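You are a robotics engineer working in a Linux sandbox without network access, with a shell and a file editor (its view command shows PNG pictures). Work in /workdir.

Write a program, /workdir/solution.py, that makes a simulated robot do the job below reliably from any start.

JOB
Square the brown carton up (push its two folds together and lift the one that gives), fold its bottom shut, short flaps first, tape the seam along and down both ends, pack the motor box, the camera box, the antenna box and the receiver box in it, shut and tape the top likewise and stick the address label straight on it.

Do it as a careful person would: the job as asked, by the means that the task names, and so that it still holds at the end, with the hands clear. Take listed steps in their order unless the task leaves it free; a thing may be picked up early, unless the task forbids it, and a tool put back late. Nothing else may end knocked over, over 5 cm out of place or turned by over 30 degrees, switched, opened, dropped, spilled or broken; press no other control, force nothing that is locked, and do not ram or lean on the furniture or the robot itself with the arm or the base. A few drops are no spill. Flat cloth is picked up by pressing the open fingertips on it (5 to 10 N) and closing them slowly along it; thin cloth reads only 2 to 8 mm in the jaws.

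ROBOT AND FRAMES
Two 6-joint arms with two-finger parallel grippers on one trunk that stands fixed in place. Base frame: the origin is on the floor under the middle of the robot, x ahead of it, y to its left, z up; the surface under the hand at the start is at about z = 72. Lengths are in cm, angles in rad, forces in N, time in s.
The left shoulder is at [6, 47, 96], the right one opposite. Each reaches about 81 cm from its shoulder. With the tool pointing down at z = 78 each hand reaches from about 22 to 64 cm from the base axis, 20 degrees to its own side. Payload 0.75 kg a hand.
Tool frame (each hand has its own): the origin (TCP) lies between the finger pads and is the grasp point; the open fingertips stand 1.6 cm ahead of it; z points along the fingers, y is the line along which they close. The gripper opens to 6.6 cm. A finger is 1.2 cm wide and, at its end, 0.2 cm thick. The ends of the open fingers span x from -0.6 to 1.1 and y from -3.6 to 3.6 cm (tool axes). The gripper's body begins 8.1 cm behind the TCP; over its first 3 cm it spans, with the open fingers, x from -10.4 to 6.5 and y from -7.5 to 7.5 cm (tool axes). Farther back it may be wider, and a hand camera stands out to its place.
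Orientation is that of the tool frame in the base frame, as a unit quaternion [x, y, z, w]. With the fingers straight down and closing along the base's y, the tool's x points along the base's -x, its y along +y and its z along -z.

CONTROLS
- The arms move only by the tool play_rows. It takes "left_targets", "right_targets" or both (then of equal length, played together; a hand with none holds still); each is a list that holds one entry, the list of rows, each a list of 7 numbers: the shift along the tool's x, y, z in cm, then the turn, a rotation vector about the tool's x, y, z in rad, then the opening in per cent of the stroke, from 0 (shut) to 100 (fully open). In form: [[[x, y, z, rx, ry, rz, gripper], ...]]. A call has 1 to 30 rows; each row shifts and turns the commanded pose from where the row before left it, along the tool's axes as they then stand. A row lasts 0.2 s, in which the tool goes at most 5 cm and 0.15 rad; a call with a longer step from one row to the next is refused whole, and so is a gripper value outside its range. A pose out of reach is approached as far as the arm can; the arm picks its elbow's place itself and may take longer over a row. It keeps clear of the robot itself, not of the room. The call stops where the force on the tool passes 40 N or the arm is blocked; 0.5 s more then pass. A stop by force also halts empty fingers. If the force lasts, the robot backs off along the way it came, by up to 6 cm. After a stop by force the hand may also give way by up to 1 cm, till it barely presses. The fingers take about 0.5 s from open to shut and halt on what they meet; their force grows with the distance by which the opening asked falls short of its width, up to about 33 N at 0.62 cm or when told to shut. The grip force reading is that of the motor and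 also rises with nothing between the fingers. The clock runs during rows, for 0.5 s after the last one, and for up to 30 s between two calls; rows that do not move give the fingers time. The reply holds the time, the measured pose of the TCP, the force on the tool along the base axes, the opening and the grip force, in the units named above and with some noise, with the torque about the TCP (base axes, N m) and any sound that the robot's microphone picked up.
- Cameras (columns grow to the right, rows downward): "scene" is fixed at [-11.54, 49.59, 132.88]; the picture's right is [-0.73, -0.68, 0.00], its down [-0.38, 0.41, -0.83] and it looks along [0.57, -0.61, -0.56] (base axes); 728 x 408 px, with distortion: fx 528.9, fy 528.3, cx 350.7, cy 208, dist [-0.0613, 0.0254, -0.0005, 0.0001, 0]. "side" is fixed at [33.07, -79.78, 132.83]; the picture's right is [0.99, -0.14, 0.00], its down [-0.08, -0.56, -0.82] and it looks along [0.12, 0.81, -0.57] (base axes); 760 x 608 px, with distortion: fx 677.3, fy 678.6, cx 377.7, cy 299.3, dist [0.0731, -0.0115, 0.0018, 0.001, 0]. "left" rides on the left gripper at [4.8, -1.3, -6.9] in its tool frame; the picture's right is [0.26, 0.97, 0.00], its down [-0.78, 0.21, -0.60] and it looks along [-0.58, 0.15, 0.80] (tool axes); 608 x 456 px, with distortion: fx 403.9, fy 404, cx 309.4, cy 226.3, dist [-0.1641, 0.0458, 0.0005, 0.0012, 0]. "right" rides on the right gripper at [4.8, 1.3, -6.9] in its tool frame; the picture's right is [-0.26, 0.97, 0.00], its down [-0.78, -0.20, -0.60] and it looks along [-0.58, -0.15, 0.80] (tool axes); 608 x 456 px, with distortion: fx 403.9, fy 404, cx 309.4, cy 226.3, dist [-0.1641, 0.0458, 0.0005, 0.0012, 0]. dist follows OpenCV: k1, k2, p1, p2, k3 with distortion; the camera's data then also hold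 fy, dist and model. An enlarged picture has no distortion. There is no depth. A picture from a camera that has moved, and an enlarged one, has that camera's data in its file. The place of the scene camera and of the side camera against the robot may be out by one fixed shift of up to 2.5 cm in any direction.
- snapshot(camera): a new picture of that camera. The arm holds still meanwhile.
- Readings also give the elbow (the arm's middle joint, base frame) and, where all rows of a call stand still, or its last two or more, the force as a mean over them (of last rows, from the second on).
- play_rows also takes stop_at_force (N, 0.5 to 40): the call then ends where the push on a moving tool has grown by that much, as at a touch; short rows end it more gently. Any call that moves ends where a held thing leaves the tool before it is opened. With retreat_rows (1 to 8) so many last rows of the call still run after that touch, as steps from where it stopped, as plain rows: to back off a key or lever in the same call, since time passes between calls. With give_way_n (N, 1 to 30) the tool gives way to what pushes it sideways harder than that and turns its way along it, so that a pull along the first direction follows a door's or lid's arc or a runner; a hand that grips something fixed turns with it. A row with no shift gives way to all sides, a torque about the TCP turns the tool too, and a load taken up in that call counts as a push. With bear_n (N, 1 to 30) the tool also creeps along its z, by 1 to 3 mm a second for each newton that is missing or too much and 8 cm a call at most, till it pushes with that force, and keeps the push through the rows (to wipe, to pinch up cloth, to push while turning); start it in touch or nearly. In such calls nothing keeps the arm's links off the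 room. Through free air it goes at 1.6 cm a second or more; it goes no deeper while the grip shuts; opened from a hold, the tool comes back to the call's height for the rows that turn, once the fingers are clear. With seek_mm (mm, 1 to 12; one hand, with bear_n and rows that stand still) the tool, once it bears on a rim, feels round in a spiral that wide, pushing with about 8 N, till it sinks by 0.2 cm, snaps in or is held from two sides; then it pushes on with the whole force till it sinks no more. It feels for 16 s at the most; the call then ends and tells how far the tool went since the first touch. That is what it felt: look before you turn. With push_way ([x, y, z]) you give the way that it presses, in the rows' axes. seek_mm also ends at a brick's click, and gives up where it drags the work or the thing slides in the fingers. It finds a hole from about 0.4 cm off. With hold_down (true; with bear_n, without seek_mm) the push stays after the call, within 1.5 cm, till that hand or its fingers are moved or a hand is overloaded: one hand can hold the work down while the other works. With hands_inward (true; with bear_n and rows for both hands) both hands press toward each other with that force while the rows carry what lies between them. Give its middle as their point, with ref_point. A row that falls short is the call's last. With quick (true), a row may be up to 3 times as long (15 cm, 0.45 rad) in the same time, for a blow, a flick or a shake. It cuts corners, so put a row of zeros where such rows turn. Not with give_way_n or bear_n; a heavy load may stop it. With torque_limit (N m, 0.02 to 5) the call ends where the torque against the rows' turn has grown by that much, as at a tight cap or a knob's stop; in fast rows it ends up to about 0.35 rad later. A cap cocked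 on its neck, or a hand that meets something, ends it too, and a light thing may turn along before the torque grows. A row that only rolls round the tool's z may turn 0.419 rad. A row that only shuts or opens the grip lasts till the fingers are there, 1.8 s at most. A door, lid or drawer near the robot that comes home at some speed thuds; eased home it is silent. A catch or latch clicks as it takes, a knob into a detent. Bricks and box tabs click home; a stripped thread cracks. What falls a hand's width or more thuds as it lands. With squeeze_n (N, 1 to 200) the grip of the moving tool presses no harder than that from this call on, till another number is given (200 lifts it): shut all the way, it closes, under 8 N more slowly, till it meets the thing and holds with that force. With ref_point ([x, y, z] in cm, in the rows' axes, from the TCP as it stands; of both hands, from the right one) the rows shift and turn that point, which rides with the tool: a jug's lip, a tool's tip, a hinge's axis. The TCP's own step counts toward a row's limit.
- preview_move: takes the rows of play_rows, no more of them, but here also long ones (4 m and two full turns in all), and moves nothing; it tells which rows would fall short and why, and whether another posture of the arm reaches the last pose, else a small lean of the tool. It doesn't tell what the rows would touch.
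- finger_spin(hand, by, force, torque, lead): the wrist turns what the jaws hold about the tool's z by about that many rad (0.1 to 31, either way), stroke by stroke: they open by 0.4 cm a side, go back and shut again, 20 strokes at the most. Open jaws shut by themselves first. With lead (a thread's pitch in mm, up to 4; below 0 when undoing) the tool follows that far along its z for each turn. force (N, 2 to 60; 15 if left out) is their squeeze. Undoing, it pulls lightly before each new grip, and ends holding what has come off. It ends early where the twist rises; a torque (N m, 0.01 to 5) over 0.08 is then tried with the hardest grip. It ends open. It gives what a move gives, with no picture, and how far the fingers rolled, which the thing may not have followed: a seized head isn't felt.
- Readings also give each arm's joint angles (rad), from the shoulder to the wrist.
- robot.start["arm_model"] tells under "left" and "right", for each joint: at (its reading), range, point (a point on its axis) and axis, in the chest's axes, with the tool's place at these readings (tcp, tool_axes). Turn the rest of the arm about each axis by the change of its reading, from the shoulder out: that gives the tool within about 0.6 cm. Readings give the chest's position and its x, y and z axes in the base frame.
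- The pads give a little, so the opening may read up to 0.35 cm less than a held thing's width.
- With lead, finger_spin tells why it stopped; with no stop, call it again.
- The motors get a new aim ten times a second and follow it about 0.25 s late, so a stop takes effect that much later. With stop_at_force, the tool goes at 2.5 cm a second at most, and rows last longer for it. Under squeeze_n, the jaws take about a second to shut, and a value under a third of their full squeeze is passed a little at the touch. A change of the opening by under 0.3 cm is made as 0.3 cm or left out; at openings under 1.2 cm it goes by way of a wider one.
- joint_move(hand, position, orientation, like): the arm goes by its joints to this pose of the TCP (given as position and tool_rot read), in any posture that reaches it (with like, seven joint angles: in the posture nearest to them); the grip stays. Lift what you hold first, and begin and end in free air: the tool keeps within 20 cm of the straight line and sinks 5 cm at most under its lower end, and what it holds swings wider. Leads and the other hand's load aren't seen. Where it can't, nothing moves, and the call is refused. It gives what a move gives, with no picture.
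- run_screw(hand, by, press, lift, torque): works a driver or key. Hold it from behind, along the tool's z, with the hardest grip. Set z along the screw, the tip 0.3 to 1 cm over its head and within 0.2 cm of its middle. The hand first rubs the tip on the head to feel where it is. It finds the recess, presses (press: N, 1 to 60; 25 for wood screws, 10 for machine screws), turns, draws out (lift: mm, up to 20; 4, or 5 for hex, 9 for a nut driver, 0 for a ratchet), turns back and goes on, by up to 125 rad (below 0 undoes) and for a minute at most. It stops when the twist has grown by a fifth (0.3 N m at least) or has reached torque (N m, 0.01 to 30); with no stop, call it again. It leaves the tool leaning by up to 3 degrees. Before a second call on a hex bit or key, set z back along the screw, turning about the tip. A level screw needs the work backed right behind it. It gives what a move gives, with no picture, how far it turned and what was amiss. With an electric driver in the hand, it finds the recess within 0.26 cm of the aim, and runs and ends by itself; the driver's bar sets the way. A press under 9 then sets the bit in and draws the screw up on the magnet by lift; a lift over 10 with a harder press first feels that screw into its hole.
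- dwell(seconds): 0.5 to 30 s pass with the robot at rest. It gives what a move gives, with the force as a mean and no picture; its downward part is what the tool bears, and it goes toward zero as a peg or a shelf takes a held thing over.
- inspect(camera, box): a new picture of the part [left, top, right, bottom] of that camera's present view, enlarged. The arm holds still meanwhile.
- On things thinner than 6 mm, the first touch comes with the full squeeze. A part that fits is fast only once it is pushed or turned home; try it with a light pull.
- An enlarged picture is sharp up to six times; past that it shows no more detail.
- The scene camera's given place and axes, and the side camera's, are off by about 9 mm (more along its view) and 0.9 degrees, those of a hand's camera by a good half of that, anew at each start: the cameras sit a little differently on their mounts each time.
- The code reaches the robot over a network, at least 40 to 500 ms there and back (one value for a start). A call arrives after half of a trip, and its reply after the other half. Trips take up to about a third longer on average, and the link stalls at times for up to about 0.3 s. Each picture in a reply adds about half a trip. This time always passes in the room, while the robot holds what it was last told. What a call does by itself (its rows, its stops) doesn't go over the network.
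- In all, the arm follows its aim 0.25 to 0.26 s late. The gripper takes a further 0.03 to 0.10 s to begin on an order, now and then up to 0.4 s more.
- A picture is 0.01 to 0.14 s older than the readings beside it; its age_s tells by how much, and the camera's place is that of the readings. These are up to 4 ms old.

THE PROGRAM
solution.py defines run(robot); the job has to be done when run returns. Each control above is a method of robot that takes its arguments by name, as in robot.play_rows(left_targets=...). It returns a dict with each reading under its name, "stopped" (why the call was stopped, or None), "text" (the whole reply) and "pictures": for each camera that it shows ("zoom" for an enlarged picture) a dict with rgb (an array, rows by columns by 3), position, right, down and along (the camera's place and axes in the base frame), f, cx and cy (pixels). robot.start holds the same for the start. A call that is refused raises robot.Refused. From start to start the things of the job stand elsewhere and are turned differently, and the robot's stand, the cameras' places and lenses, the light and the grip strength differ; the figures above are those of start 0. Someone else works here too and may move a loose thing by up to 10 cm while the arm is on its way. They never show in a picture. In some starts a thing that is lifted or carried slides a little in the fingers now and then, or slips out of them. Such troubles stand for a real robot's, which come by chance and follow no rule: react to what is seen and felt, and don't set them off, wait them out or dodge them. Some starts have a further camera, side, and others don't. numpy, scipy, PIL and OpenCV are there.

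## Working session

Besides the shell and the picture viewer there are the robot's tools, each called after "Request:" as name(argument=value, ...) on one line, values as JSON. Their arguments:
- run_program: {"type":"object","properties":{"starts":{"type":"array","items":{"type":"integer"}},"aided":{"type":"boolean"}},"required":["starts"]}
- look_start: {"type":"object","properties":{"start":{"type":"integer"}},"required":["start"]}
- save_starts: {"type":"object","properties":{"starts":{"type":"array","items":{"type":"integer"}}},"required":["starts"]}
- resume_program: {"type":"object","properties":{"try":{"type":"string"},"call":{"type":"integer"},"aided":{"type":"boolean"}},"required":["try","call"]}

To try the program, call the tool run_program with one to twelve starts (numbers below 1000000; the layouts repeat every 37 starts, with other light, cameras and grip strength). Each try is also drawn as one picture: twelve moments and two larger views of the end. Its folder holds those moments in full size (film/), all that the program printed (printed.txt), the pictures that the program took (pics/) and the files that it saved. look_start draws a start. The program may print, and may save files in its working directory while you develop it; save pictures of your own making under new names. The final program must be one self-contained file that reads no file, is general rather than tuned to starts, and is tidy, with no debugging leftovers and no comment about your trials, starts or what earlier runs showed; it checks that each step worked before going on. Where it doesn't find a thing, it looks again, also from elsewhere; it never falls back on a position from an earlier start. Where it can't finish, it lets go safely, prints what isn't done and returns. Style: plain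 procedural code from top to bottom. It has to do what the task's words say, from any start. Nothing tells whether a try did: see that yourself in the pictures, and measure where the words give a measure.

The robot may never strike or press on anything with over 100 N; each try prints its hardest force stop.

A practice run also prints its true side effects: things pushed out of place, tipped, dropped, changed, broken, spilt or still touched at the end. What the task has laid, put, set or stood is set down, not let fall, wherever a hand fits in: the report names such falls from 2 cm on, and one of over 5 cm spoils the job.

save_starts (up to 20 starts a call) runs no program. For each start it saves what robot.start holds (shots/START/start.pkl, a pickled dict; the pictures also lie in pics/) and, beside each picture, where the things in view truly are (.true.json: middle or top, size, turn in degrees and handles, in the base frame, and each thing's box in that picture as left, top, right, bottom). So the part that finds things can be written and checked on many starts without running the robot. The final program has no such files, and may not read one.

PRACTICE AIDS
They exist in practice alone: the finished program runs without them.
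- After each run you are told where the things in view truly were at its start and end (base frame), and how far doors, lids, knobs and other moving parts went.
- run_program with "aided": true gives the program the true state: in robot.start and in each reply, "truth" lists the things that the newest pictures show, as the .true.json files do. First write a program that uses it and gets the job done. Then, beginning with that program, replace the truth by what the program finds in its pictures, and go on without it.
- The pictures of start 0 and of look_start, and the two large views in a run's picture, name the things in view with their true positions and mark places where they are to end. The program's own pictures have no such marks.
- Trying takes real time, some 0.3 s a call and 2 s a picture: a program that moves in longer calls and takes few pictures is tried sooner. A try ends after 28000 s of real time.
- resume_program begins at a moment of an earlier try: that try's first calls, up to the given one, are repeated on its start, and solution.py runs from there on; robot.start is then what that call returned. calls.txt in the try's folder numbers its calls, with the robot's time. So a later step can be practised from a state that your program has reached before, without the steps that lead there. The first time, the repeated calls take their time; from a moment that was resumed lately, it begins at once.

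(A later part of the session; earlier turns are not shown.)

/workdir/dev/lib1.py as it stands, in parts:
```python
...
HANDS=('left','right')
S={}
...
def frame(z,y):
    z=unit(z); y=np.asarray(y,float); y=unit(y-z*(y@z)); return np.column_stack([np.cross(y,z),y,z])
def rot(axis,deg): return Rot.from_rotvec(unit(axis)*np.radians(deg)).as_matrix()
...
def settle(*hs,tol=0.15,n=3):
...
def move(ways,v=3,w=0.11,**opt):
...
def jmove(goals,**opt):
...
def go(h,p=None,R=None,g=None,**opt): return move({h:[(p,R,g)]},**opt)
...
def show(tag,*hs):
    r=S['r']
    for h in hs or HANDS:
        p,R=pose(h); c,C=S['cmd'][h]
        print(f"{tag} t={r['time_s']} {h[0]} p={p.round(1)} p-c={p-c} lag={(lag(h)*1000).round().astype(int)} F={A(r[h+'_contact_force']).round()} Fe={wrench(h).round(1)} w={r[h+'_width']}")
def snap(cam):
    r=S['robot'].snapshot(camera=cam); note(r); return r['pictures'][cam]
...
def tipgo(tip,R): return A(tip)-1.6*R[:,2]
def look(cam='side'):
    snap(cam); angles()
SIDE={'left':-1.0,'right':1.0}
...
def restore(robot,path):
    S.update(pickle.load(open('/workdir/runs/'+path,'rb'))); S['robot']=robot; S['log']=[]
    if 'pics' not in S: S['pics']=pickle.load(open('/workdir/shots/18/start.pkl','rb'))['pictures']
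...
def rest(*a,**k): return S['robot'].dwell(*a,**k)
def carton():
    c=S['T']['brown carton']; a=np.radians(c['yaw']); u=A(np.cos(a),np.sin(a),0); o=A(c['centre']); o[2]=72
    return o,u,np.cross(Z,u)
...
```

View /workdir/v/a.jpg

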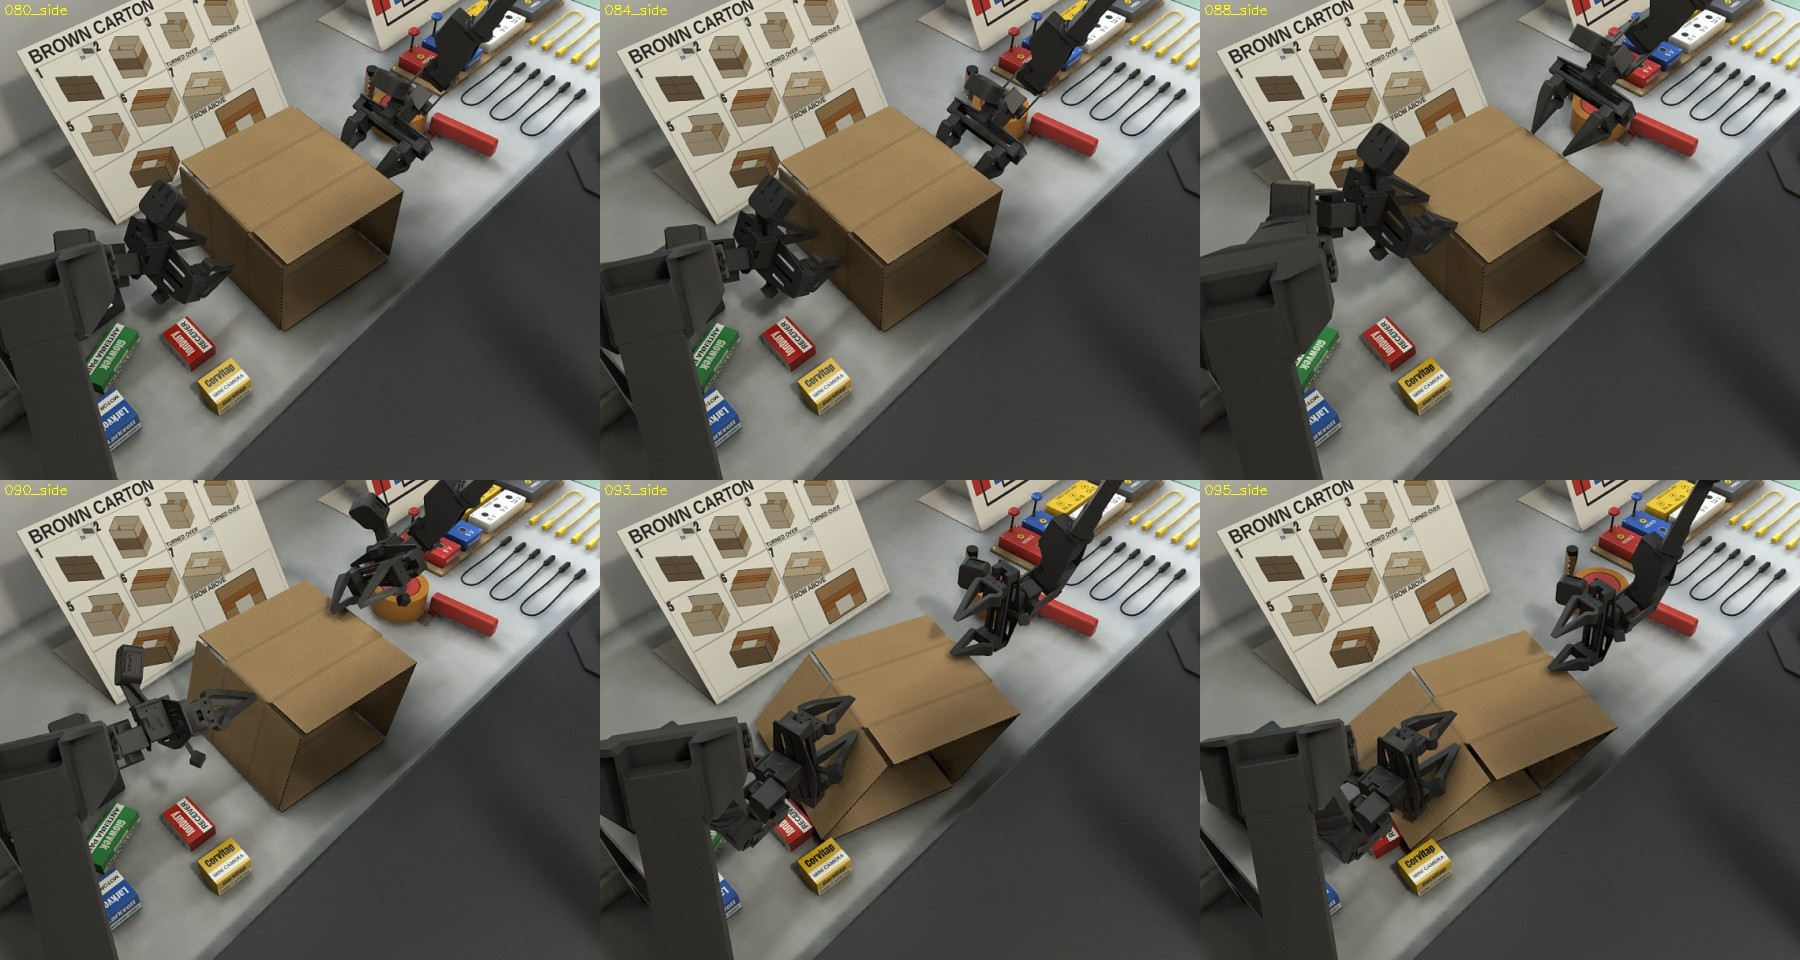

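```bash
cd /workdir; grep dwell runs/023*/calls.txt | tail -1; cat > dev/e15.py <<'E'
def main(robot):
    restore(robot,'023_start18/ck_clamp.pkl')
    o,u,v=carton()
    def up(d,f):
        move({h:[(S['cmd'][h][0]+d*Z,None,None)] for h in HANDS},v=0.3,F={'left':f*u,'right':-f*u}); show('f%g'%f); look()
        print('    ',S['T']['brown carton left wall']['centre'],S['T']['brown carton right wall']['centre'],S['r']['left_wrist_torque'],S['r']['right_wrist_torque'])
    up(1,7); up(1,7); up(0,12); up(1,12); up(1,12); snap('left'); snap('right')
E
dev/b dev/lib1.py dev/e15.py
```

```text
66 93.5 s dwell
00:44:37
```

Request:
resume_program(try="023_start18", call=66, aided=true)

```text
start 18: the program ran to its end; ended at 104 s after 12 calls; force stops 0; side effects: ct carton right is still touched; ct carton left is still touched; ct carton right bottom is still touched; picture: runs/024_start18/film.png
truly, at the start (base frame, cm): brown carton middle [41.5, -1.5, 72.2], turned -90.0 degrees; motor box middle [36.5, 33.3, 74.0], turned 87.0 degrees; brown carton inside top [37.0, -1.5, 79.8], turned -90.0 degrees; camera box middle [29.5, 20.0, 73.8], turned -96.0 degrees; antenna box middle [44.6, 27.9, 73.4], turned 112.0 degrees; receiver box middle [38.5, 18.8, 73.2], turned -4.0 degrees; address label middle [51.8, 27.0, 79.5], turned -90.0 degrees; brown carton left bottom flap middle [33.0, 2.0, 72.8], turned to 0.0 degrees (shut 90.0, open 0.0); label feeder middle [55.6, 27.0, 75.7], turned -90.0 degrees; brown carton front bottom flap middle [32.6, -1.5, 72.2], turned to 0.0 degrees (shut 90.0, open 0.0); brown carton left wall middle [41.5, 2.0, 72.8], turned to 2.0 degrees (shut 90.0, open 0.0); brown carton back bottom flap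 middle [32.6, -16.5, 73.1], turned to 0.0 degrees (shut 90.0, open 0.0); brown carton back wall middle [41.5, -16.5, 73.1], turned to 178.0 degrees (shut 90.0, open 0.0); brown carton left top flap middle [50.0, 2.0, 72.8], turned to 0.0 degrees (shut 90.0, open 0.0); brown carton front top flap middle [50.4, -1.5, 72.2], turned to 0.0 degrees (shut 90.0, open 0.0); brown carton back top flap middle [50.4, -16.5, 73.1], turned to 0.0 degrees (shut 90.0, open 0.0)
truly, at the end (base frame, cm): brown carton middle [42.3, -2.6, 76.5], turned -95.0 degrees; motor box middle [36.5, 33.3, 74.0], turned 87.0 degrees; brown carton inside top [38.1, 0.8, 83.6], turned -95.0 degrees; camera box middle [29.5, 20.0, 73.8], turned -96.0 degrees; antenna box middle [44.6, 27.9, 73.4], turned 112.0 degrees; receiver box middle [38.5, 18.8, 73.2], turned -4.0 degrees; brown carton right wall middle [41.2, -15.3, 88.0], turned to 47.1 degrees (shut 90.0, open 0.0); brown carton right bottom flap middle [32.7, -14.6, 88.0], turned to -0.0 degrees (shut 90.0, open 0.0); brown carton left wall middle [43.0, 5.2, 79.5], turned to 47.1 degrees (shut 90.0, open 0.0); brown carton left bottom flap middle [34.5, 5.9, 79.5], turned to 0.0 degrees (shut 90.0, open 0.0); brown carton back wall middle [41.9, -7.5, 91.0], turned to 132.9 degrees (shut 90.0, open 0.0); brown carton right top flap middle [49.6, -16.1, 88.0], turned to -0.1 degrees (shut 90.0, open 0.0); brown carton back bottom flap middle [33.0, -6.7, 91.0], turned to 0.0 degrees (shut 90.0, open 0.0); brown carton left top flap middle [51.5, 4.4, 79.5], turned to 0.0 degrees (shut 90.0, open 0.0); brown carton front bottom flap middle [33.5, -1.8, 76.5], turned to 0.4 degrees (shut 90.0, open 0.0); brown carton back top flap middle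 [50.7, -8.3, 91.0], turned to 0.0 degrees (shut 90.0, open 0.0)
truly, parts that move: brown carton left bottom flap turns from 90 (shut) to 0 (open) degrees: 0 at the start, 0 to 0 on the way, 0 at the end; brown carton front bottom flap turns from 90 (shut) to 0 (open) degrees: 0 at the start, 0 to 0.4 on the way, 0.4 at the end; brown carton left wall turns from 90 (shut) to 0 (open) degrees: 2 at the start, 2 to 88 on the way, 47.1 at the end; brown carton back bottom flap turns from 90 (shut) to 0 (open) degrees: 0 at the start, 0 to 0 on the way, 0 at the end; brown carton back wall turns from 90 (shut) to 0 (open) degrees: 178 at the start, 92 to 178 on the way, 132.9 at the end; brown carton left top flap turns from 90 (shut) to 0 (open) degrees: 0 at the start, 0 to 0 on the way, 0 at the end; brown carton front top flap turns from 90 (shut) to 0 (open) degrees: 0 at the start, 0 to 0 on the way, 0 at the end; brown carton back top flap turns from 90 (shut) to 0 (open) degrees: 0 at the start, 0 to 0 on the way, 0 at the end
f7 t=95.1 l p=[43.1  8.1 82.4] p-c=[-0.09 -0.2  -0.29] lag=[ -4 -10   2 -12   0  20] F=[ 13.   0. -10.] Fe=[ 1.9 -2.7 -0.8] w=6.6
f7 t=95.1 r p=[ 40.1 -17.7  82.6] p-c=[ 0.11 -0.03 -0.07] lag=[ 3 -6  5  2 -6 12] F=[  9.  -5. -11.] Fe=[-1.3 -1.8  2.3] w=6.6
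   carton [41.8, -4.4, 72.2] -96.0 0 Bb=0 Bt=0 BW=92.7 Fb=0.4 Ft=0.2 Lb=0 Lt=0 LW=87.3 Rb=-0 Rt=-0.1 RW=87.3
     [43.0, 6.4, 79.9] [40.5, -15.9, 79.9] [0.1, -0.15, 0.04] [0.08, -0.01, 0.15]
f7 t=97.2 l p=[43.1  8.1 83.3] p-c=[-0.13 -0.2  -0.35] lag=[-4 -9  1 -9  1 16] F=[13.  1. -9.] Fe=[ 2.  -2.9 -1.5] w=6.6
f7 t=97.2 r p=[ 40.1 -17.7  83.6] p-c=[ 0.05 -0.01 -0.06] lag=[ 4 -7  5  5 -9  8] F=[  7.  -5. -11.] Fe=[-2.5 -2.8  3.7] w=6.6
   carton [41.8, -4.4, 72.2] -96.0 0 Bb=0 Bt=0 BW=92.7 Fb=0.4 Ft=0.2 Lb=0 Lt=0 LW=87.3 Rb=-0 Rt=-0.1 RW=87.3
     [43.0, 6.4, 79.9] [40.5, -15.8, 80.0] [0.11, -0.12, 0.12] [0.32, 0.09, 0.26]
f12 t=98.7 l p=[42.9  8.1 83.5] p-c=[-0.24 -0.19 -0.19] lag=[-5 -5 -2 -9 -1 10] F=[10.  8. -7.] Fe=[ 0.8 -1.7  0.1] w=6.6
f12 t=98.7 r p=[ 40.  -17.7  83.6] p-c=[ 0.04 -0.02 -0.01] lag=[ 3 -4  5  9 -7  2] F=[  8.  -9. -12.] Fe=[-2.8 -3.   3.2] w=6.6
   carton [41.9, -3.1, 76.0] -97.0 20 Bb=0 Bt=0 BW=129.3 Fb=0.4 Ft=0.2 Lb=0 Lt=0 LW=50.8 Rb=-0 Rt=-0.1 RW=50.8
     [42.9, 4.9, 79.5] [40.4, -15.9, 87.0] [0.23, -0.17, -0.08] [0.25, 0.06, 0.37]
f12 t=100.8 l p=[40.3  5.5 84.6] p-c=[-2.89 -2.76 -0.04] lag=[-73  -7   0 -25  -6  -3] F=[ 3. -2. -8.] Fe=[ -1.1 -11.8  -1.8] w=6.6
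f12 t=100.8 r p=[ 38.8 -16.   84.9] p-c=[-1.17  1.69  0.25] lag=[-45  -3   6  -9 -10  -9] F=[ 6.  2. -9.] Fe=[-0.4  8.3  0.4] w=6.6
   carton [42.3, -2.8, 76.3] -95.0 22 Bb=0 Bt=0 BW=133.5 Fb=0.4 Ft=0.2 Lb=0 Lt=0 LW=46.5 Rb=-0 Rt=-0.1 RW=46.5
     [43.0, 4.9, 79.4] [41.1, -15.7, 87.6] [0.07, -0.13, 0.28] [0.09, 0.05, -0.09]
f12 t=102.9 l p=[40.4  5.4 85.8] p-c=[-2.77 -2.83  0.16] lag=[-72  -5   1 -28  -5   1] F=[ 8. -4. -8.] Fe=[ -0.7 -12.1  -1.7] w=6.6
f12 t=102.9 r p=[ 38.8 -15.9  85.9] p-c=[-1.19  1.72  0.29] lag=[-44  -4   8  -8 -15 -10] F=[  7.   1. -10.] Fe=[-1.8  7.   2.4] w=6.6
   carton [42.3, -2.6, 76.5] -95.0 23 Bb=0 Bt=0 BW=133 Fb=0.4 Ft=0.2 Lb=0 Lt=0 LW=47.1 Rb=-0 Rt=-0.1 RW=47.1
     [43.0, 5.2, 79.5] [41.2, -15.3, 88.0] [0.07, -0.14, 0.32] [0.31, 0.14, 0.04]
```

```bash
cd /workdir; cat > dev/e16.py <<'E'
def main(robot):
    restore(robot,'022_start18/ck_free.pkl')
    o,u,v=carton(); R=frame(-Z-0.3*u,-v); top=o+15.7*Z+8*u
    jmove({'right':(tipgo(top+4*Z,R),R,0)},learn=True); go('right',tipgo(top+0.5*Z,R),learn=True); settle('right'); show('pre','right')
    for f in (5,12):
        move({'right':[(tipgo(top,R),None,None)]},v=0.15,F={'right':-f*Z}); show('f%g'%f,'right'); look()
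        for d in (1,2,3,2,1,0,-1,-2,0):
            go('right',tipgo(top+d*v,R),v=0.4); show('d%g'%d,'right'); look()
    t=np.radians(50); RL=frame(u*np.sin(t)-Z*np.cos(t),v); L=o-11.4*u+4*Z
    jmove({'left':(tipgo(L-3*u+6*Z,RL),RL,0)},learn=True); go('left',tipgo(L-0.5*u,RL),learn=True)
    for d in range(5):
        go('left',tipgo(L+d*u,RL),v=0.4); show('push%g'%d); look()
E
dev/b dev/lib1.py dev/e16.py;  python3 dev/mock.py 18 022_start18/ck_free.pkl| grep -i -E "mock|error|unreach"
```

```text
00:46:11
MOCK OK 32 calls 121.5 s
```

Request:
resume_program(try="022_start18", call=56, aided=true)

```text
start 18: the program ran to its end; ended at 141 s after 57 calls; force stops 0; side effects: ct carton back is still touched; ct carton left is still touched; picture: runs/025_start18/film.png
truly, at the start (base frame, cm): brown carton middle [41.5, -1.5, 72.2], turned -90.0 degrees; motor box middle [36.5, 33.3, 74.0], turned 87.0 degrees; brown carton inside top [37.0, -1.5, 79.8], turned -90.0 degrees; camera box middle [29.5, 20.0, 73.8], turned -96.0 degrees; antenna box middle [44.6, 27.9, 73.4], turned 112.0 degrees; receiver box middle [38.5, 18.8, 73.2], turned -4.0 degrees; address label middle [51.8, 27.0, 79.5], turned -90.0 degrees; brown carton left bottom flap middle [33.0, 2.0, 72.8], turned to 0.0 degrees (shut 90.0, open 0.0); label feeder middle [55.6, 27.0, 75.7], turned -90.0 degrees; brown carton front bottom flap middle [32.6, -1.5, 72.2], turned to 0.0 degrees (shut 90.0, open 0.0); brown carton left wall middle [41.5, 2.0, 72.8], turned to 2.0 degrees (shut 90.0, open 0.0); brown carton back bottom flap middle [32.6, -16.5, 73.1], turned to 0.0 degrees (shut 90.0, open 0.0); brown carton back wall middle [41.5, -16.5, 73.1],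 turned to 178.0 degrees (shut 90.0, open 0.0); brown carton left top flap middle [50.0, 2.0, 72.8], turned to 0.0 degrees (shut 90.0, open 0.0); brown carton front top flap middle [50.4, -1.5, 72.2], turned to 0.0 degrees (shut 90.0, open 0.0); brown carton back top flap middle [50.4, -16.5, 73.1], turned to 0.0 degrees (shut 90.0, open 0.0)
truly, at the end (base frame, cm): brown carton middle [42.0, -8.9, 72.2], turned -99.0 degrees; motor box middle [36.5, 33.3, 74.0], turned 87.0 degrees; brown carton inside top [37.6, -8.2, 79.8], turned -99.0 degrees; camera box middle [29.5, 20.0, 73.8], turned -96.0 degrees; antenna box middle [44.6, 27.9, 73.4], turned 112.0 degrees; receiver box middle [38.5, 18.8, 73.2], turned -4.0 degrees; address label middle [51.8, 27.0, 79.5], turned -90.0 degrees; brown carton left wall middle [43.9, 3.6, 79.7], turned to 101.5 degrees (shut 90.0, open 0.0); brown carton left bottom flap middle [35.5, 4.9, 79.7], turned to 0.0 degrees (shut 90.0, open 0.0); brown carton back wall middle [42.4, -5.9, 87.2], turned to 78.5 degrees (shut 90.0, open 0.0); brown carton left top flap middle [52.3, 2.3, 79.7], turned to 0.0 degrees (shut 90.0, open 0.0); brown carton right wall middle [40.5, -18.5, 79.7], turned to 101.5 degrees (shut 90.0, open 0.0); brown carton back bottom flap middle [33.7, -4.6, 87.2], turned to 0.0 degrees (shut 90.0, open 0.0); brown carton back top flap middle [51.2, -7.3, 87.2], turned to 0.0 degrees (shut 90.0, open 0.0); brown carton right bottom flap middle [32.1, -17.2, 79.7], turned to 0.0 degrees (shut 90.0, open 0.0); brown carton right top flap middle [48.9, -19.8, 79.7], turned to -0.1 degrees (shut 90.0, open 0.0)
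truly, parts that move: brown carton left bottom flap turns from 90 (shut) to 0 (open) degrees: 0 at the start, 0 to 0 on the way, 0 at the end; brown carton front bottom flap turns from 90 (shut) to 0 (open) degrees: 0 at the start, 0 to 1.5 on the way, 1.4 at the end; brown carton left wall turns from 90 (shut) to 0 (open) degrees: 2 at the start, 2 to 101.5 on the way, 101.5 at the end; brown carton back bottom flap turns from 90 (shut) to 0 (open) degrees: 0 at the start, 0 to 0 on the way, 0 at the end; brown carton back wall turns from 90 (shut) to 0 (open) degrees: 178 at the start, 78.5 to 178 on the way, 78.5 at the end; brown carton left top flap turns from 90 (shut) to 0 (open) degrees: 0 at the start, 0 to 0 on the way, 0 at the end; brown carton front top flap turns from 90 (shut) to 0 (open) degrees: 0 at the start, 0 to 1.3 on the way, 1.3 at the end; brown carton back top flap turns from 90 (shut) to 0 (open) degrees: 0 at the start, 0 to 0 on the way, 0 at the end
=121.3 r p=[ 40.5 -14.   89.5] p-c=[ 0.95 -1.06  0.25] lag=[22  8 -2 26  0 -4] F=[11.  4. 12.] Fe=[ 0.6 -3.8 -0.8] w=0.0
   carton [42.4, -5.3, 72.2] -98.0 0 Bb=0 Bt=0 BW=95 Fb=1.3 Ft=0.2 Lb=0 Lt=0 LW=85 Rb=0 Rt=-0.1 RW=85
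d-2 t=123.2 r p=[ 39.8 -14.   89.6] p-c=[ 1.19 -1.18  0.42] lag=[27 11 -1 27  2 -4] F=[12.  5. 14.] Fe=[ 1.5 -4.   0.7] w=0.0
   carton [42.4, -5.3, 72.4] -98.0 3 Bb=0 Bt=0 BW=95.4 Fb=1.3 Ft=0.2 Lb=0 Lt=0 LW=84.6 Rb=0 Rt=-0.1 RW=84.6
d0 t=125.6 r p=[ 40.7 -13.1  89.5] p-c=[0.13 0.04 0.3 ] lag=[ 0  7 -1  4  6 -6] F=[-10.  -6.  15.] Fe=[ 1.4  1.3 -2.2] w=0.0
   carton [42.4, -5.3, 72.2] -98.0 0 Bb=0 Bt=0 BW=91.1 Fb=1.3 Ft=0.2 Lb=0 Lt=0 LW=88.9 Rb=0 Rt=-0.1 RW=88.9
push0 t=132.7 l p=[43.1  7.9 76.9] p-c=[-0.    0.11 -0.1 ] lag=[ 2 -1 -3 -1  1  3] F=[-9.  6.  6.] Fe=[ 0.5 -0.2 -0.3] w=0.0
push0 t=132.7 r p=[ 40.7 -13.1  89.5] p-c=[ 0.11 -0.05  0.31] lag=[ 0  7  0  7  1 -5] F=[-2. -0. 14.] Fe=[-0.5 -0.6 -1.4] w=0.0
   carton [42.4, -5.3, 72.2] -98.0 0 Bb=0 Bt=0 BW=91.4 Fb=1.5 Ft=0.2 Lb=0 Lt=0 LW=88.6 Rb=0 Rt=-0.1 RW=88.6
push1 t=134.6 l p=[43.4  7.4 76.8] p-c=[ 0.41  0.55 -0.23] lag=[13 -2 -5 -6  4  8] F=[-10.   9.   6.] Fe=[ 2.4 -0.4 -0.6] w=0.0
push1 t=134.6 r p=[ 40.7 -13.2  89.5] p-c=[ 0.11 -0.05  0.31] lag=[ 0  7  0  7  1 -5] F=[-2. -1. 14.] Fe=[-0.5 -0.6 -1.3] w=0.0
   carton [42.4, -5.3, 72.2] -98.0 0 Bb=0 Bt=0 BW=91.5 Fb=1.5 Ft=0.2 Lb=0 Lt=0 LW=88.5 Rb=0 Rt=-0.1 RW=88.5
push2 t=136.5 l p=[44.1  7.2 76.7] p-c=[ 1.23  1.39 -0.32] lag=[33 -2 -6  0  7  1] F=[-9. 12.  5.] Fe=[ 3.4  2.  -0.5] w=0.0
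push2 t=136.5 r p=[ 40.7 -13.2  89.5] p-c=[ 0.12 -0.08  0.31] lag=[ 1  7 -1  7  1 -4] F=[-2. -1. 13.] Fe=[-0.4 -0.7 -1. ] w=0.0
   carton [42.4, -5.3, 72.2] -98.0 0 Bb=0 Bt=0 BW=91.5 Fb=1.5 Ft=0.2 Lb=0 Lt=0 LW=88.5 Rb=0 Rt=-0.1 RW=88.5
push3 t=138.4 l p=[44.7  7.1 76.5] p-c=[ 1.95  2.25 -0.52] lag=[52 -5 -3 17  3  1] F=[-10.  16.   5.] Fe=[1.7 7.5 1.1] w=0.0
push3 t=138.4 r p=[ 40.7 -13.2  89.5] p-c=[ 0.13 -0.13  0.28] lag=[ 2  6  0  7 -1 -4] F=[-1. -3. 16.] Fe=[-0.9 -1.3 -0.3] w=0.0
   carton [42.4, -5.4, 72.2] -98.0 0 Bb=0 Bt=0 BW=91.5 Fb=1.5 Ft=1.3 Lb=0 Lt=0 LW=88.5 Rb=0 Rt=-0.1 RW=88.5
push4 t=140.3 l p=[44.2  5.6 76.6] p-c=[ 1.57  1.78 -0.46] lag=[41 -4 -3 14  3  3] F=[-10.  12.   6.] Fe=[1.4 5.8 0.7] w=0.0
push4 t=140.3 r p=[ 40.8 -13.4  89.5] p-c=[ 0.26 -0.28  0.25] lag=[ 5  6 -1  9  0 -6] F=[-0.  0. 12.] Fe=[-0.5 -1.5 -0.3] w=0.0
   carton [42.0, -8.9, 72.2] -99.0 0 Bb=0 Bt=0 BW=78.5 Fb=1.4 Ft=1.3 Lb=0 Lt=0 LW=101.5 Rb=0 Rt=-0.1 RW=101.5
```

```bash
cd /workdir; cut -c1-125 runs/025*/printed.txt | sed 's/Bb=.*LW/LW/' | head -34
```

```text
pre t=87.2 r p=[ 40.6 -13.   89.7] p-c=[ 0.03  0.05 -0.01] lag=[ 2 -1 -1 -9  3  3] F=[-4. -4. -4.] Fe=[1.6 1.3 2.9] w=0.0
f5 t=88.8 r p=[ 40.6 -12.9  89.5] p-c=[0.06 0.24 0.28] lag=[  1   3   3 -12   4  10] F=[-3. -1. 13.] Fe=[1.5 1.5 4.6] w=0.0
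   carton [41.6, -4.7, 72.2] -97.0 0 LW=88.3 Rb=-0 Rt=-0.1 RW=88.3
d1 t=90.8 r p=[ 41.  -12.4  89.7] p-c=[-0.58  0.79  0.42] lag=[-15   5   4 -14  -3  -2] F=[-11.  -7.   9.] Fe=[-2.7  0.3  2.9
   carton [41.7, -4.7, 72.2] -97.0 1 LW=90.1 Rb=-0 Rt=-0.1 RW=90.1
d2 t=92.7 r p=[ 41.7 -12.2  89.8] p-c=[-0.81  1.11  0.61] lag=[-23   9   4 -16  -2  -5] F=[-13.  -6.  12.] Fe=[-3.1  1.1  1.4
   carton [41.7, -4.7, 72.5] -97.0 3 LW=91.2 Rb=-0 Rt=-0.1 RW=91.2
d3 t=94.5 r p=[ 43.1 -12.8  89.6] p-c=[-0.48  0.68  0.33] lag=[-13   5   0 -13   2   0] F=[-12.  -5.   8.] Fe=[-0.7  1.6  1.6
   carton [43.5, -5.3, 72.2] -94.0 0 LW=91.4 Rb=-0 Rt=-0.1 RW=91.4
d2 t=96.5 r p=[ 43.  -13.6  89.6] p-c=[ 0.42 -0.3   0.34] lag=[10  7  0 -2  3 -1] F=[12.  7.  5.] Fe=[ 1.6 -0.4  4.8] w=0.0
   carton [43.6, -5.3, 72.2] -94.0 0 LW=88 Rb=-0 Rt=-0.1 RW=88
d1 t=98.4 r p=[ 42.4 -13.9  89.7] p-c=[ 0.81 -0.71  0.5 ] lag=[21 11 -2  0  6 -2] F=[12.  5.  8.] Fe=[ 2.9 -1.   7.7] w=0.0
   carton [43.5, -5.3, 72.3] -94.0 2 LW=86.7 Rb=-0 Rt=-0.1 RW=86.7
d0 t=100.3 r p=[ 41.6 -13.9  89.9] p-c=[ 1.08 -0.8   0.63] lag=[27 10  4 -1  1  9] F=[12.  7.  8.] Fe=[ 2.  -3.  12.2] w=0.0
   carton [43.5, -5.3, 72.6] -94.0 5 LW=86.7 Rb=-0 Rt=-0.1 RW=86.7
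d-1 t=102.2 r p=[ 40.1 -13.5  89.6] p-c=[ 0.52 -0.51  0.38] lag=[11 11 -3 12  3 -2] F=[10.  7.  6.] Fe=[ 0.8 -1.5  0.6] w=0.0
   carton [42.2, -5.2, 72.3] -99.0 1 LW=86.5 Rb=0 Rt=-0.1 RW=86.5
d-2 t=104.1 r p=[ 39.5 -13.6  89.7] p-c=[ 0.94 -0.75  0.47] lag=[22 10 -1 10  5  5] F=[11.  6.  8.] Fe=[ 2.6 -1.7  4.9] w=0.0
   carton [42.2, -5.2, 72.4] -99.0 3 LW=85.8 Rb=0 Rt=-0.1 RW=85.8
d0 t=106.4 r p=[ 40.5 -12.8  89.6] p-c=[-0.1   0.26  0.33] lag=[-4  4  4 -4 -3 -4] F=[-11.  -6.   8.] Fe=[-1.5 -0.7  2.3] w=0
   carton [42.2, -5.2, 72.2] -99.0 0 LW=89.3 Rb=0 Rt=-0.1 RW=89.3
f12 t=108.0 r p=[ 40.5 -12.8  89.5] p-c=[-0.08  0.28  0.31] lag=[-4  3  5 -4 -3 -1] F=[-5. -2. 16.] Fe=[-1.4 -0.7  2.3] w=0.0
   carton [42.2, -5.2, 72.2] -99.0 0 LW=89.4 Rb=0 Rt=-0.1 RW=89.4
d1 t=109.8 r p=[ 40.6 -12.3  89.5] p-c=[-0.91  0.95  0.29] lag=[-24   4   3  -7  -7 -10] F=[-14.  -5.  16.] Fe=[-4.9 -0.4 -2.
   carton [42.2, -5.2, 72.2] -99.0 0 LW=91.6 Rb=0 Rt=-0.1 RW=91.6
d2 t=111.7 r p=[ 41.1 -11.8  89.6] p-c=[-1.49  1.54  0.4 ] lag=[-40   5   4  -8 -10 -13] F=[-14.  -4.  17.] Fe=[-7.5  0.  -5.
   carton [42.3, -5.2, 72.3] -99.0 1 LW=93.7 Rb=0 Rt=-0.1 RW=93.7
d3 t=113.7 r p=[ 42.  -11.5  89.8] p-c=[-1.59  1.92  0.59] lag=[-46   8   6 -11  -5 -12] F=[-16.  -4.  18.] Fe=[-6.2  2.1 -7.
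   carton [42.3, -5.3, 72.5] -99.0 4 LW=95.2 Rb=0 Rt=-0.1 RW=95.2
d2 t=115.6 r p=[ 41.4 -12.3  89.7] p-c=[-1.2   1.06  0.49] lag=[-28  12  -4 -12  -7  -5] F=[ 5.  8. 15.] Fe=[-6.  -0.7 -0.2] 
   carton [42.4, -5.3, 72.3] -98.0 2 LW=92.1 Rb=0 Rt=-0.1 RW=92.1
d1 t=117.5 r p=[ 40.8 -12.7  89.5] p-c=[-0.72  0.53  0.31] lag=[-17   8  -2  -1  -7  -6] F=[ 4.  6. 14.] Fe=[-4.9 -1.7 -1.4] 
   carton [42.4, -5.3, 72.2] -98.0 0 LW=90.4 Rb=0 Rt=-0.1 RW=90.4
d0 t=119.4 r p=[ 40.7 -13.4  89.5] p-c=[ 0.13 -0.27  0.29] lag=[ 3  9 -4  8  0  2] F=[ 9.  5. 13.] Fe=[-1.1 -1.8 -0. ] w=0.0
```

```bash
cd /workdir; cat > dev/e17.py <<'E'
def main(robot):
    restore(robot,'022_start18/ck_free.pkl')
    def hands(M,u,phi,t,gap=0,off=0.0,g=100):
        out={}
        for h in HANDS:
            s=SIDE[h]; Q=rot(u,phi); e=Q@Z; d=Q@np.cross(Z,u); a=np.radians(t)
            R=frame(-s*u*np.cos(a)-e*np.sin(a),-s*d)
            out[h]=(tipgo(M+s*(11.37+gap)*u+off*e,R),R,g)
        return out
    def run_(lst,**k): return move({h:[x[h] for x in lst] for h in HANDS},**k)
    o,u,v=carton(); M=o+7.85*Z
    jmove(hands(M+10*Z,u,0,30,4),learn=True); F0={h:np.zeros(3) for h in HANDS}
    for t,g,off in ((10,80,2),(30,0,1),(30,60,1),(45,60,1)):
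        o,u,v=carton(); M=o+7.85*Z; print('---',t,g)
        run_([hands(M,u,0,t,2,off,g)],learn=True); settle(*HANDS)
        run_([hands(M,u,0,t,0.4,off,g)],v=0.5); run_([hands(M,u,0,t,0.4,off,g)]*4,F={'left':4*u,'right':-4*u}); show('clamp'); look()
        run_([hands(M+2*Z,u,0,t,0.4,off,g)],v=0.7); show('up'); look(); rest(seconds=2); look()
        run_([hands(M,u,0,t,0.4,off,g)],v=0.7); run_([hands(M,u,0,t,2,off,g)],F=F0); look()
E
dev/b dev/lib1.py dev/e17.py;  python3 dev/mock.py 18 022_start18/ck_free.pkl| grep -i -E "mock|error|unreach"
```

```text
00:47:59
MOCK OK 37 calls 121.3 s
```

Request:
resume_program(try="022_start18", call=56, aided=true)

```text
start 18: the program ran to its end; ended at 143 s after 51 calls; force stops 0; side effects: none; picture: runs/026_start18/film.png
truly, at the start (base frame, cm): brown carton middle [41.5, -1.5, 72.2], turned -90.0 degrees; motor box middle [36.5, 33.3, 74.0], turned 87.0 degrees; brown carton inside top [37.0, -1.5, 79.8], turned -90.0 degrees; camera box middle [29.5, 20.0, 73.8], turned -96.0 degrees; antenna box middle [44.6, 27.9, 73.4], turned 112.0 degrees; receiver box middle [38.5, 18.8, 73.2], turned -4.0 degrees; address label middle [51.8, 27.0, 79.5], turned -90.0 degrees; brown carton left bottom flap middle [33.0, 2.0, 72.8], turned to 0.0 degrees (shut 90.0, open 0.0); label feeder middle [55.6, 27.0, 75.7], turned -90.0 degrees; brown carton front bottom flap middle [32.6, -1.5, 72.2], turned to 0.0 degrees (shut 90.0, open 0.0); brown carton left wall middle [41.5, 2.0, 72.8], turned to 2.0 degrees (shut 90.0, open 0.0); brown carton back bottom flap middle [32.6, -16.5, 73.1], turned to 0.0 degrees (shut 90.0, open 0.0); brown carton back wall middle [41.5, -16.5, 73.1],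 turned to 178.0 degrees (shut 90.0, open 0.0); brown carton left top flap middle [50.0, 2.0, 72.8], turned to 0.0 degrees (shut 90.0, open 0.0); brown carton front top flap middle [50.4, -1.5, 72.2], turned to 0.0 degrees (shut 90.0, open 0.0); brown carton back top flap middle [50.4, -16.5, 73.1], turned to 0.0 degrees (shut 90.0, open 0.0)
truly, at the end (base frame, cm): brown carton middle [42.2, -3.8, 72.2], turned -94.0 degrees; motor box middle [36.5, 33.3, 74.0], turned 87.0 degrees; camera box middle [29.5, 20.0, 73.8], turned -96.0 degrees; antenna box middle [44.6, 27.9, 73.4], turned 112.0 degrees; receiver box middle [38.5, 18.8, 73.2], turned -4.0 degrees; address label middle [51.8, 27.0, 79.5], turned -90.0 degrees; brown carton left wall middle [42.9, 7.1, 79.9], turned to 87.8 degrees (shut 90.0, open 0.0); brown carton right wall middle [41.4, -15.2, 79.9], turned to 87.8 degrees (shut 90.0, open 0.0); brown carton right bottom flap middle [32.9, -14.6, 79.8], turned to -0.0 degrees (shut 90.0, open 0.0); brown carton left bottom flap middle [34.5, 7.7, 79.9], turned to 0.0 degrees (shut 90.0, open 0.0); brown carton left top flap middle [51.4, 6.5, 79.9], turned to 0.0 degrees (shut 90.0, open 0.0); brown carton right top flap middle [49.8, -15.8, 79.8], turned to -0.1 degrees (shut 90.0, open 0.0); brown carton back wall middle [42.1, -4.4, 87.5], turned to 92.2 degrees (shut 90.0, open 0.0); brown carton back bottom flap middle [33.3, -3.7, 87.5], turned to 0.0 degrees (shut 90.0, open 0.0); brown carton back top flap middle [51.0, -5.0, 87.5], turned to 0.0 degrees (shut 90.0, open 0.0); brown carton front bottom flap middle [33.3, -3.2, 72.3], turned to 1.2 degrees (shut 90.0, open 0.0)
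truly, parts that move: brown carton left bottom flap turns from 90 (shut) to 0 (open) degrees: 0 at the start, 0 to 0 on the way, 0 at the end; brown carton front bottom flap turns from 90 (shut) to 0 (open) degrees: 0 at the start, 0 to 1.8 on the way, 1.2 at the end; brown carton left wall turns from 90 (shut) to 0 (open) degrees: 2 at the start, 2 to 88.9 on the way, 87.8 at the end; brown carton back bottom flap turns from 90 (shut) to 0 (open) degrees: 0 at the start, 0 to 0 on the way, 0 at the end; brown carton back wall turns from 90 (shut) to 0 (open) degrees: 178 at the start, 91.1 to 178 on the way, 92.2 at the end; brown carton left top flap turns from 90 (shut) to 0 (open) degrees: 0 at the start, 0 to 0 on the way, 0 at the end; brown carton front top flap turns from 90 (shut) to 0 (open) degrees: 0 at the start, 0 to 0 on the way, 0 at the end; brown carton back top flap turns from 90 (shut) to 0 (open) degrees: 0 at the start, 0 to 0 on the way, 0 at the end
Lb=0 Lt=0 LW=88.7 Rb=-0 Rt=-0.1 RW=88.7
up t=108.7 l p=[43.   8.2 83.9] p-c=[-0.15 -0.29  0.22] lag=[-7  5 -3 -9  5  0] F=[11. -4. -9.] Fe=[ 1.5 -2.8 -1.2] w=0.0
up t=108.7 r p=[ 40.4 -17.6  83.6] p-c=[-0.01  0.12 -0.07] lag=[-4 -1  3  1  6 -6] F=[  7.  -0. -10.] Fe=[ 1.4  2.  -3.5] w=0.0
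   carton [41.8, -4.5, 72.2] -96.0 0 Bb=0 Bt=0 BW=91.3 Fb=1.3 Ft=0.2 Lb=0 Lt=0 LW=88.7 Rb=-0 Rt=-0.1 RW=88.7
   carton [41.8, -4.5, 72.2] -96.0 0 Bb=0 Bt=0 BW=91.4 Fb=1.2 Ft=0.2 Lb=0 Lt=0 LW=88.6 Rb=-0 Rt=-0.1 RW=88.6
   carton [41.8, -4.4, 72.2] -96.0 0 Bb=0 Bt=0 BW=91.5 Fb=1.2 Ft=0.2 Lb=0 Lt=0 LW=88.5 Rb=-0 Rt=-0.1 RW=88.5
--- 30 60
clamp t=120.3 l p=[43.   8.5 81.5] p-c=[-0.21 -0.22 -0.17] lag=[-7 -1 -2 -4  7 -1] F=[-9.  9.  6.] Fe=[ 2.2 -3.6 -3.7] w=4.0
clamp t=120.3 r p=[ 40.5 -17.4  81.7] p-c=[0.05 0.13 0.03] lag=[-4  1  2 -3  6 -8] F=[-4. -7.  4.] Fe=[ 1.7  2.3 -3.2] w=4.0
   carton [41.8, -4.3, 72.2] -96.0 0 Bb=0 Bt=0 BW=91.4 Fb=1.2 Ft=0.2 Lb=0 Lt=0 LW=88.6 Rb=-0 Rt=-0.1 RW=88.6
up t=122.2 l p=[42.9  8.4 83.8] p-c=[-0.24 -0.29  0.14] lag=[-7  2 -2 -7  0  7] F=[13. -5. -8.] Fe=[ 0.2 -1.5  0.3] w=4.0
up t=122.2 r p=[ 40.4 -17.4  83.6] p-c=[-0.05  0.1  -0.04] lag=[-4  1  1  3  6 -3] F=[  9.   0. -10.] Fe=[ 1.   1.6 -3.1] w=4.0
   carton [41.9, -4.2, 72.2] -96.0 0 Bb=0 Bt=0 BW=91.7 Fb=1.2 Ft=0.2 Lb=0 Lt=0 LW=88.4 Rb=-0 Rt=-0.1 RW=88.3
   carton [41.9, -4.2, 72.2] -96.0 0 Bb=0 Bt=0 BW=91.7 Fb=1.2 Ft=0.2 Lb=0 Lt=0 LW=88.3 Rb=-0 Rt=-0.1 RW=88.3
   carton [41.9, -4.2, 72.2] -95.0 0 Bb=0 Bt=0 BW=92 Fb=1.2 Ft=0.2 Lb=0 Lt=0 LW=88 Rb=-0 Rt=-0.1 RW=88
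--- 45 60
clamp t=134.8 l p=[43.   8.7 81.9] p-c=[ 0.02  0.04 -0.13] lag=[ 0 -2  0  2  2  2] F=[-11.  12.   4.] Fe=[ 0.8 -0.8 -1.7] w=4.0
clamp t=134.8 r p=[ 41.  -16.8  82.3] p-c=[0.27 0.29 0.3 ] lag=[-4  2  9 -4  3  3] F=[-5. -8.  4.] Fe=[ 1.4  2.  -1.6] w=4.0
   carton [42.0, -3.8, 72.2] -95.0 0 Bb=0 Bt=0 BW=91.7 Fb=1.2 Ft=0.2 Lb=0 Lt=0 LW=88.3 Rb=-0 Rt=-0.1 RW=88.3
up t=136.7 l p=[43.   8.6 84. ] p-c=[ 0.01 -0.03  0.07] lag=[ 1  1 -1 -7  0  6] F=[ 2.  3. -8.] Fe=[ 0.5 -0.4  1.2] w=4.0
up t=136.7 r p=[ 41.  -16.8  84.1] p-c=[0.23 0.2  0.13] lag=[-3 -1  6 -6  5 13] F=[ 3. -3. -9.] Fe=[ 2.7  2.9 -2.9] w=4.0
   carton [42.1, -3.8, 72.2] -95.0 0 Bb=0 Bt=0 BW=91.8 Fb=1.2 Ft=0.2 Lb=0 Lt=0 LW=88.2 Rb=-0 Rt=-0.1 RW=88.2
   carton [42.1, -3.8, 72.2] -94.0 0 Bb=0 Bt=0 BW=91.8 Fb=1.2 Ft=0.2 Lb=0 Lt=0 LW=88.2 Rb=-0 Rt=-0.1 RW=88.2
   carton [42.2, -3.8, 72.2] -94.0 0 Bb=0 Bt=0 BW=92.2 Fb=1.2 Ft=0.2 Lb=0 Lt=0 LW=87.8 Rb=-0 Rt=-0.1 RW=87.8
```

```bash
cd /workdir; cut -c1-125 runs/026*/printed.txt | sed 's/Bb=.*LW/LW/' | head -18
```

```text
--- 10 80
clamp t=90.4 l p=[43.1  8.2 82. ] p-c=[-0.12 -0.31 -0.14] lag=[-8 -3  2 -7  6 -1] F=[-3.  6.  5.] Fe=[ 2.  -3.5 -2.6] w=5.3
clamp t=90.4 r p=[ 40.  -17.7  82.1] p-c=[0.02 0.28 0.02] lag=[ -7  -2   7   0   2 -14] F=[-7. -6.  5.] Fe=[ 0.5  1.7 -1.1] w
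   carton [41.7, -4.6, 72.2] -97.0 0 LW=88.9 Rb=-0 Rt=-0.1 RW=88.9
up t=92.3 l p=[42.9  8.3 83.6] p-c=[-0.36 -0.21 -0.5 ] lag=[-7 -8 -1  1  4 -6] F=[ 11.  -4. -11.] Fe=[ 1.2 -2.5 -2.7] w=5.3
up t=92.3 r p=[ 39.8 -17.6  84.1] p-c=[-0.22  0.36 -0.06] lag=[ -8  -5   8   8  -3 -13] F=[  8.  -0. -12.] Fe=[-1.2  0.6  0.4
   carton [42.6, -4.7, 73.7] -97.0 7 LW=88.9 Rb=-0 Rt=-0.1 RW=88.9
   carton [42.5, -4.7, 73.8] -97.0 7 LW=88.9 Rb=-0 Rt=-0.1 RW=88.9
   carton [41.8, -4.6, 72.2] -96.0 0 LW=88.7 Rb=-0 Rt=-0.1 RW=88.7
--- 30 0
clamp t=106.8 l p=[43.   8.2 81.5] p-c=[-0.18 -0.27 -0.1 ] lag=[-8  0 -1 -4  9 -5] F=[-10.   9.   6.] Fe=[ 2.6 -4.1 -4.2] w=0
clamp t=106.8 r p=[ 40.4 -17.5  81.6] p-c=[ 0.02  0.16 -0.01] lag=[-5  0  2 -5  5 -5] F=[-4. -6.  2.] Fe=[ 2.   2.7 -3.2] w=0
   carton [41.8, -4.5, 72.2] -96.0 0 LW=88.7 Rb=-0 Rt=-0.1 RW=88.7
up t=108.7 l p=[43.   8.2 83.9] p-c=[-0.15 -0.29  0.22] lag=[-7  5 -3 -9  5  0] F=[11. -4. -9.] Fe=[ 1.5 -2.8 -1.2] w=0.0
up t=108.7 r p=[ 40.4 -17.6  83.6] p-c=[-0.01  0.12 -0.07] lag=[-4 -1  3  1  6 -6] F=[  7.  -0. -10.] Fe=[ 1.4  2.  -3.5] w=0
   carton [41.8, -4.5, 72.2] -96.0 0 LW=88.7 Rb=-0 Rt=-0.1 RW=88.7
   carton [41.8, -4.5, 72.2] -96.0 0 LW=88.6 Rb=-0 Rt=-0.1 RW=88.6
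   carton [41.8, -4.4, 72.2] -96.0 0 LW=88.5 Rb=-0 Rt=-0.1 RW=88.5
```

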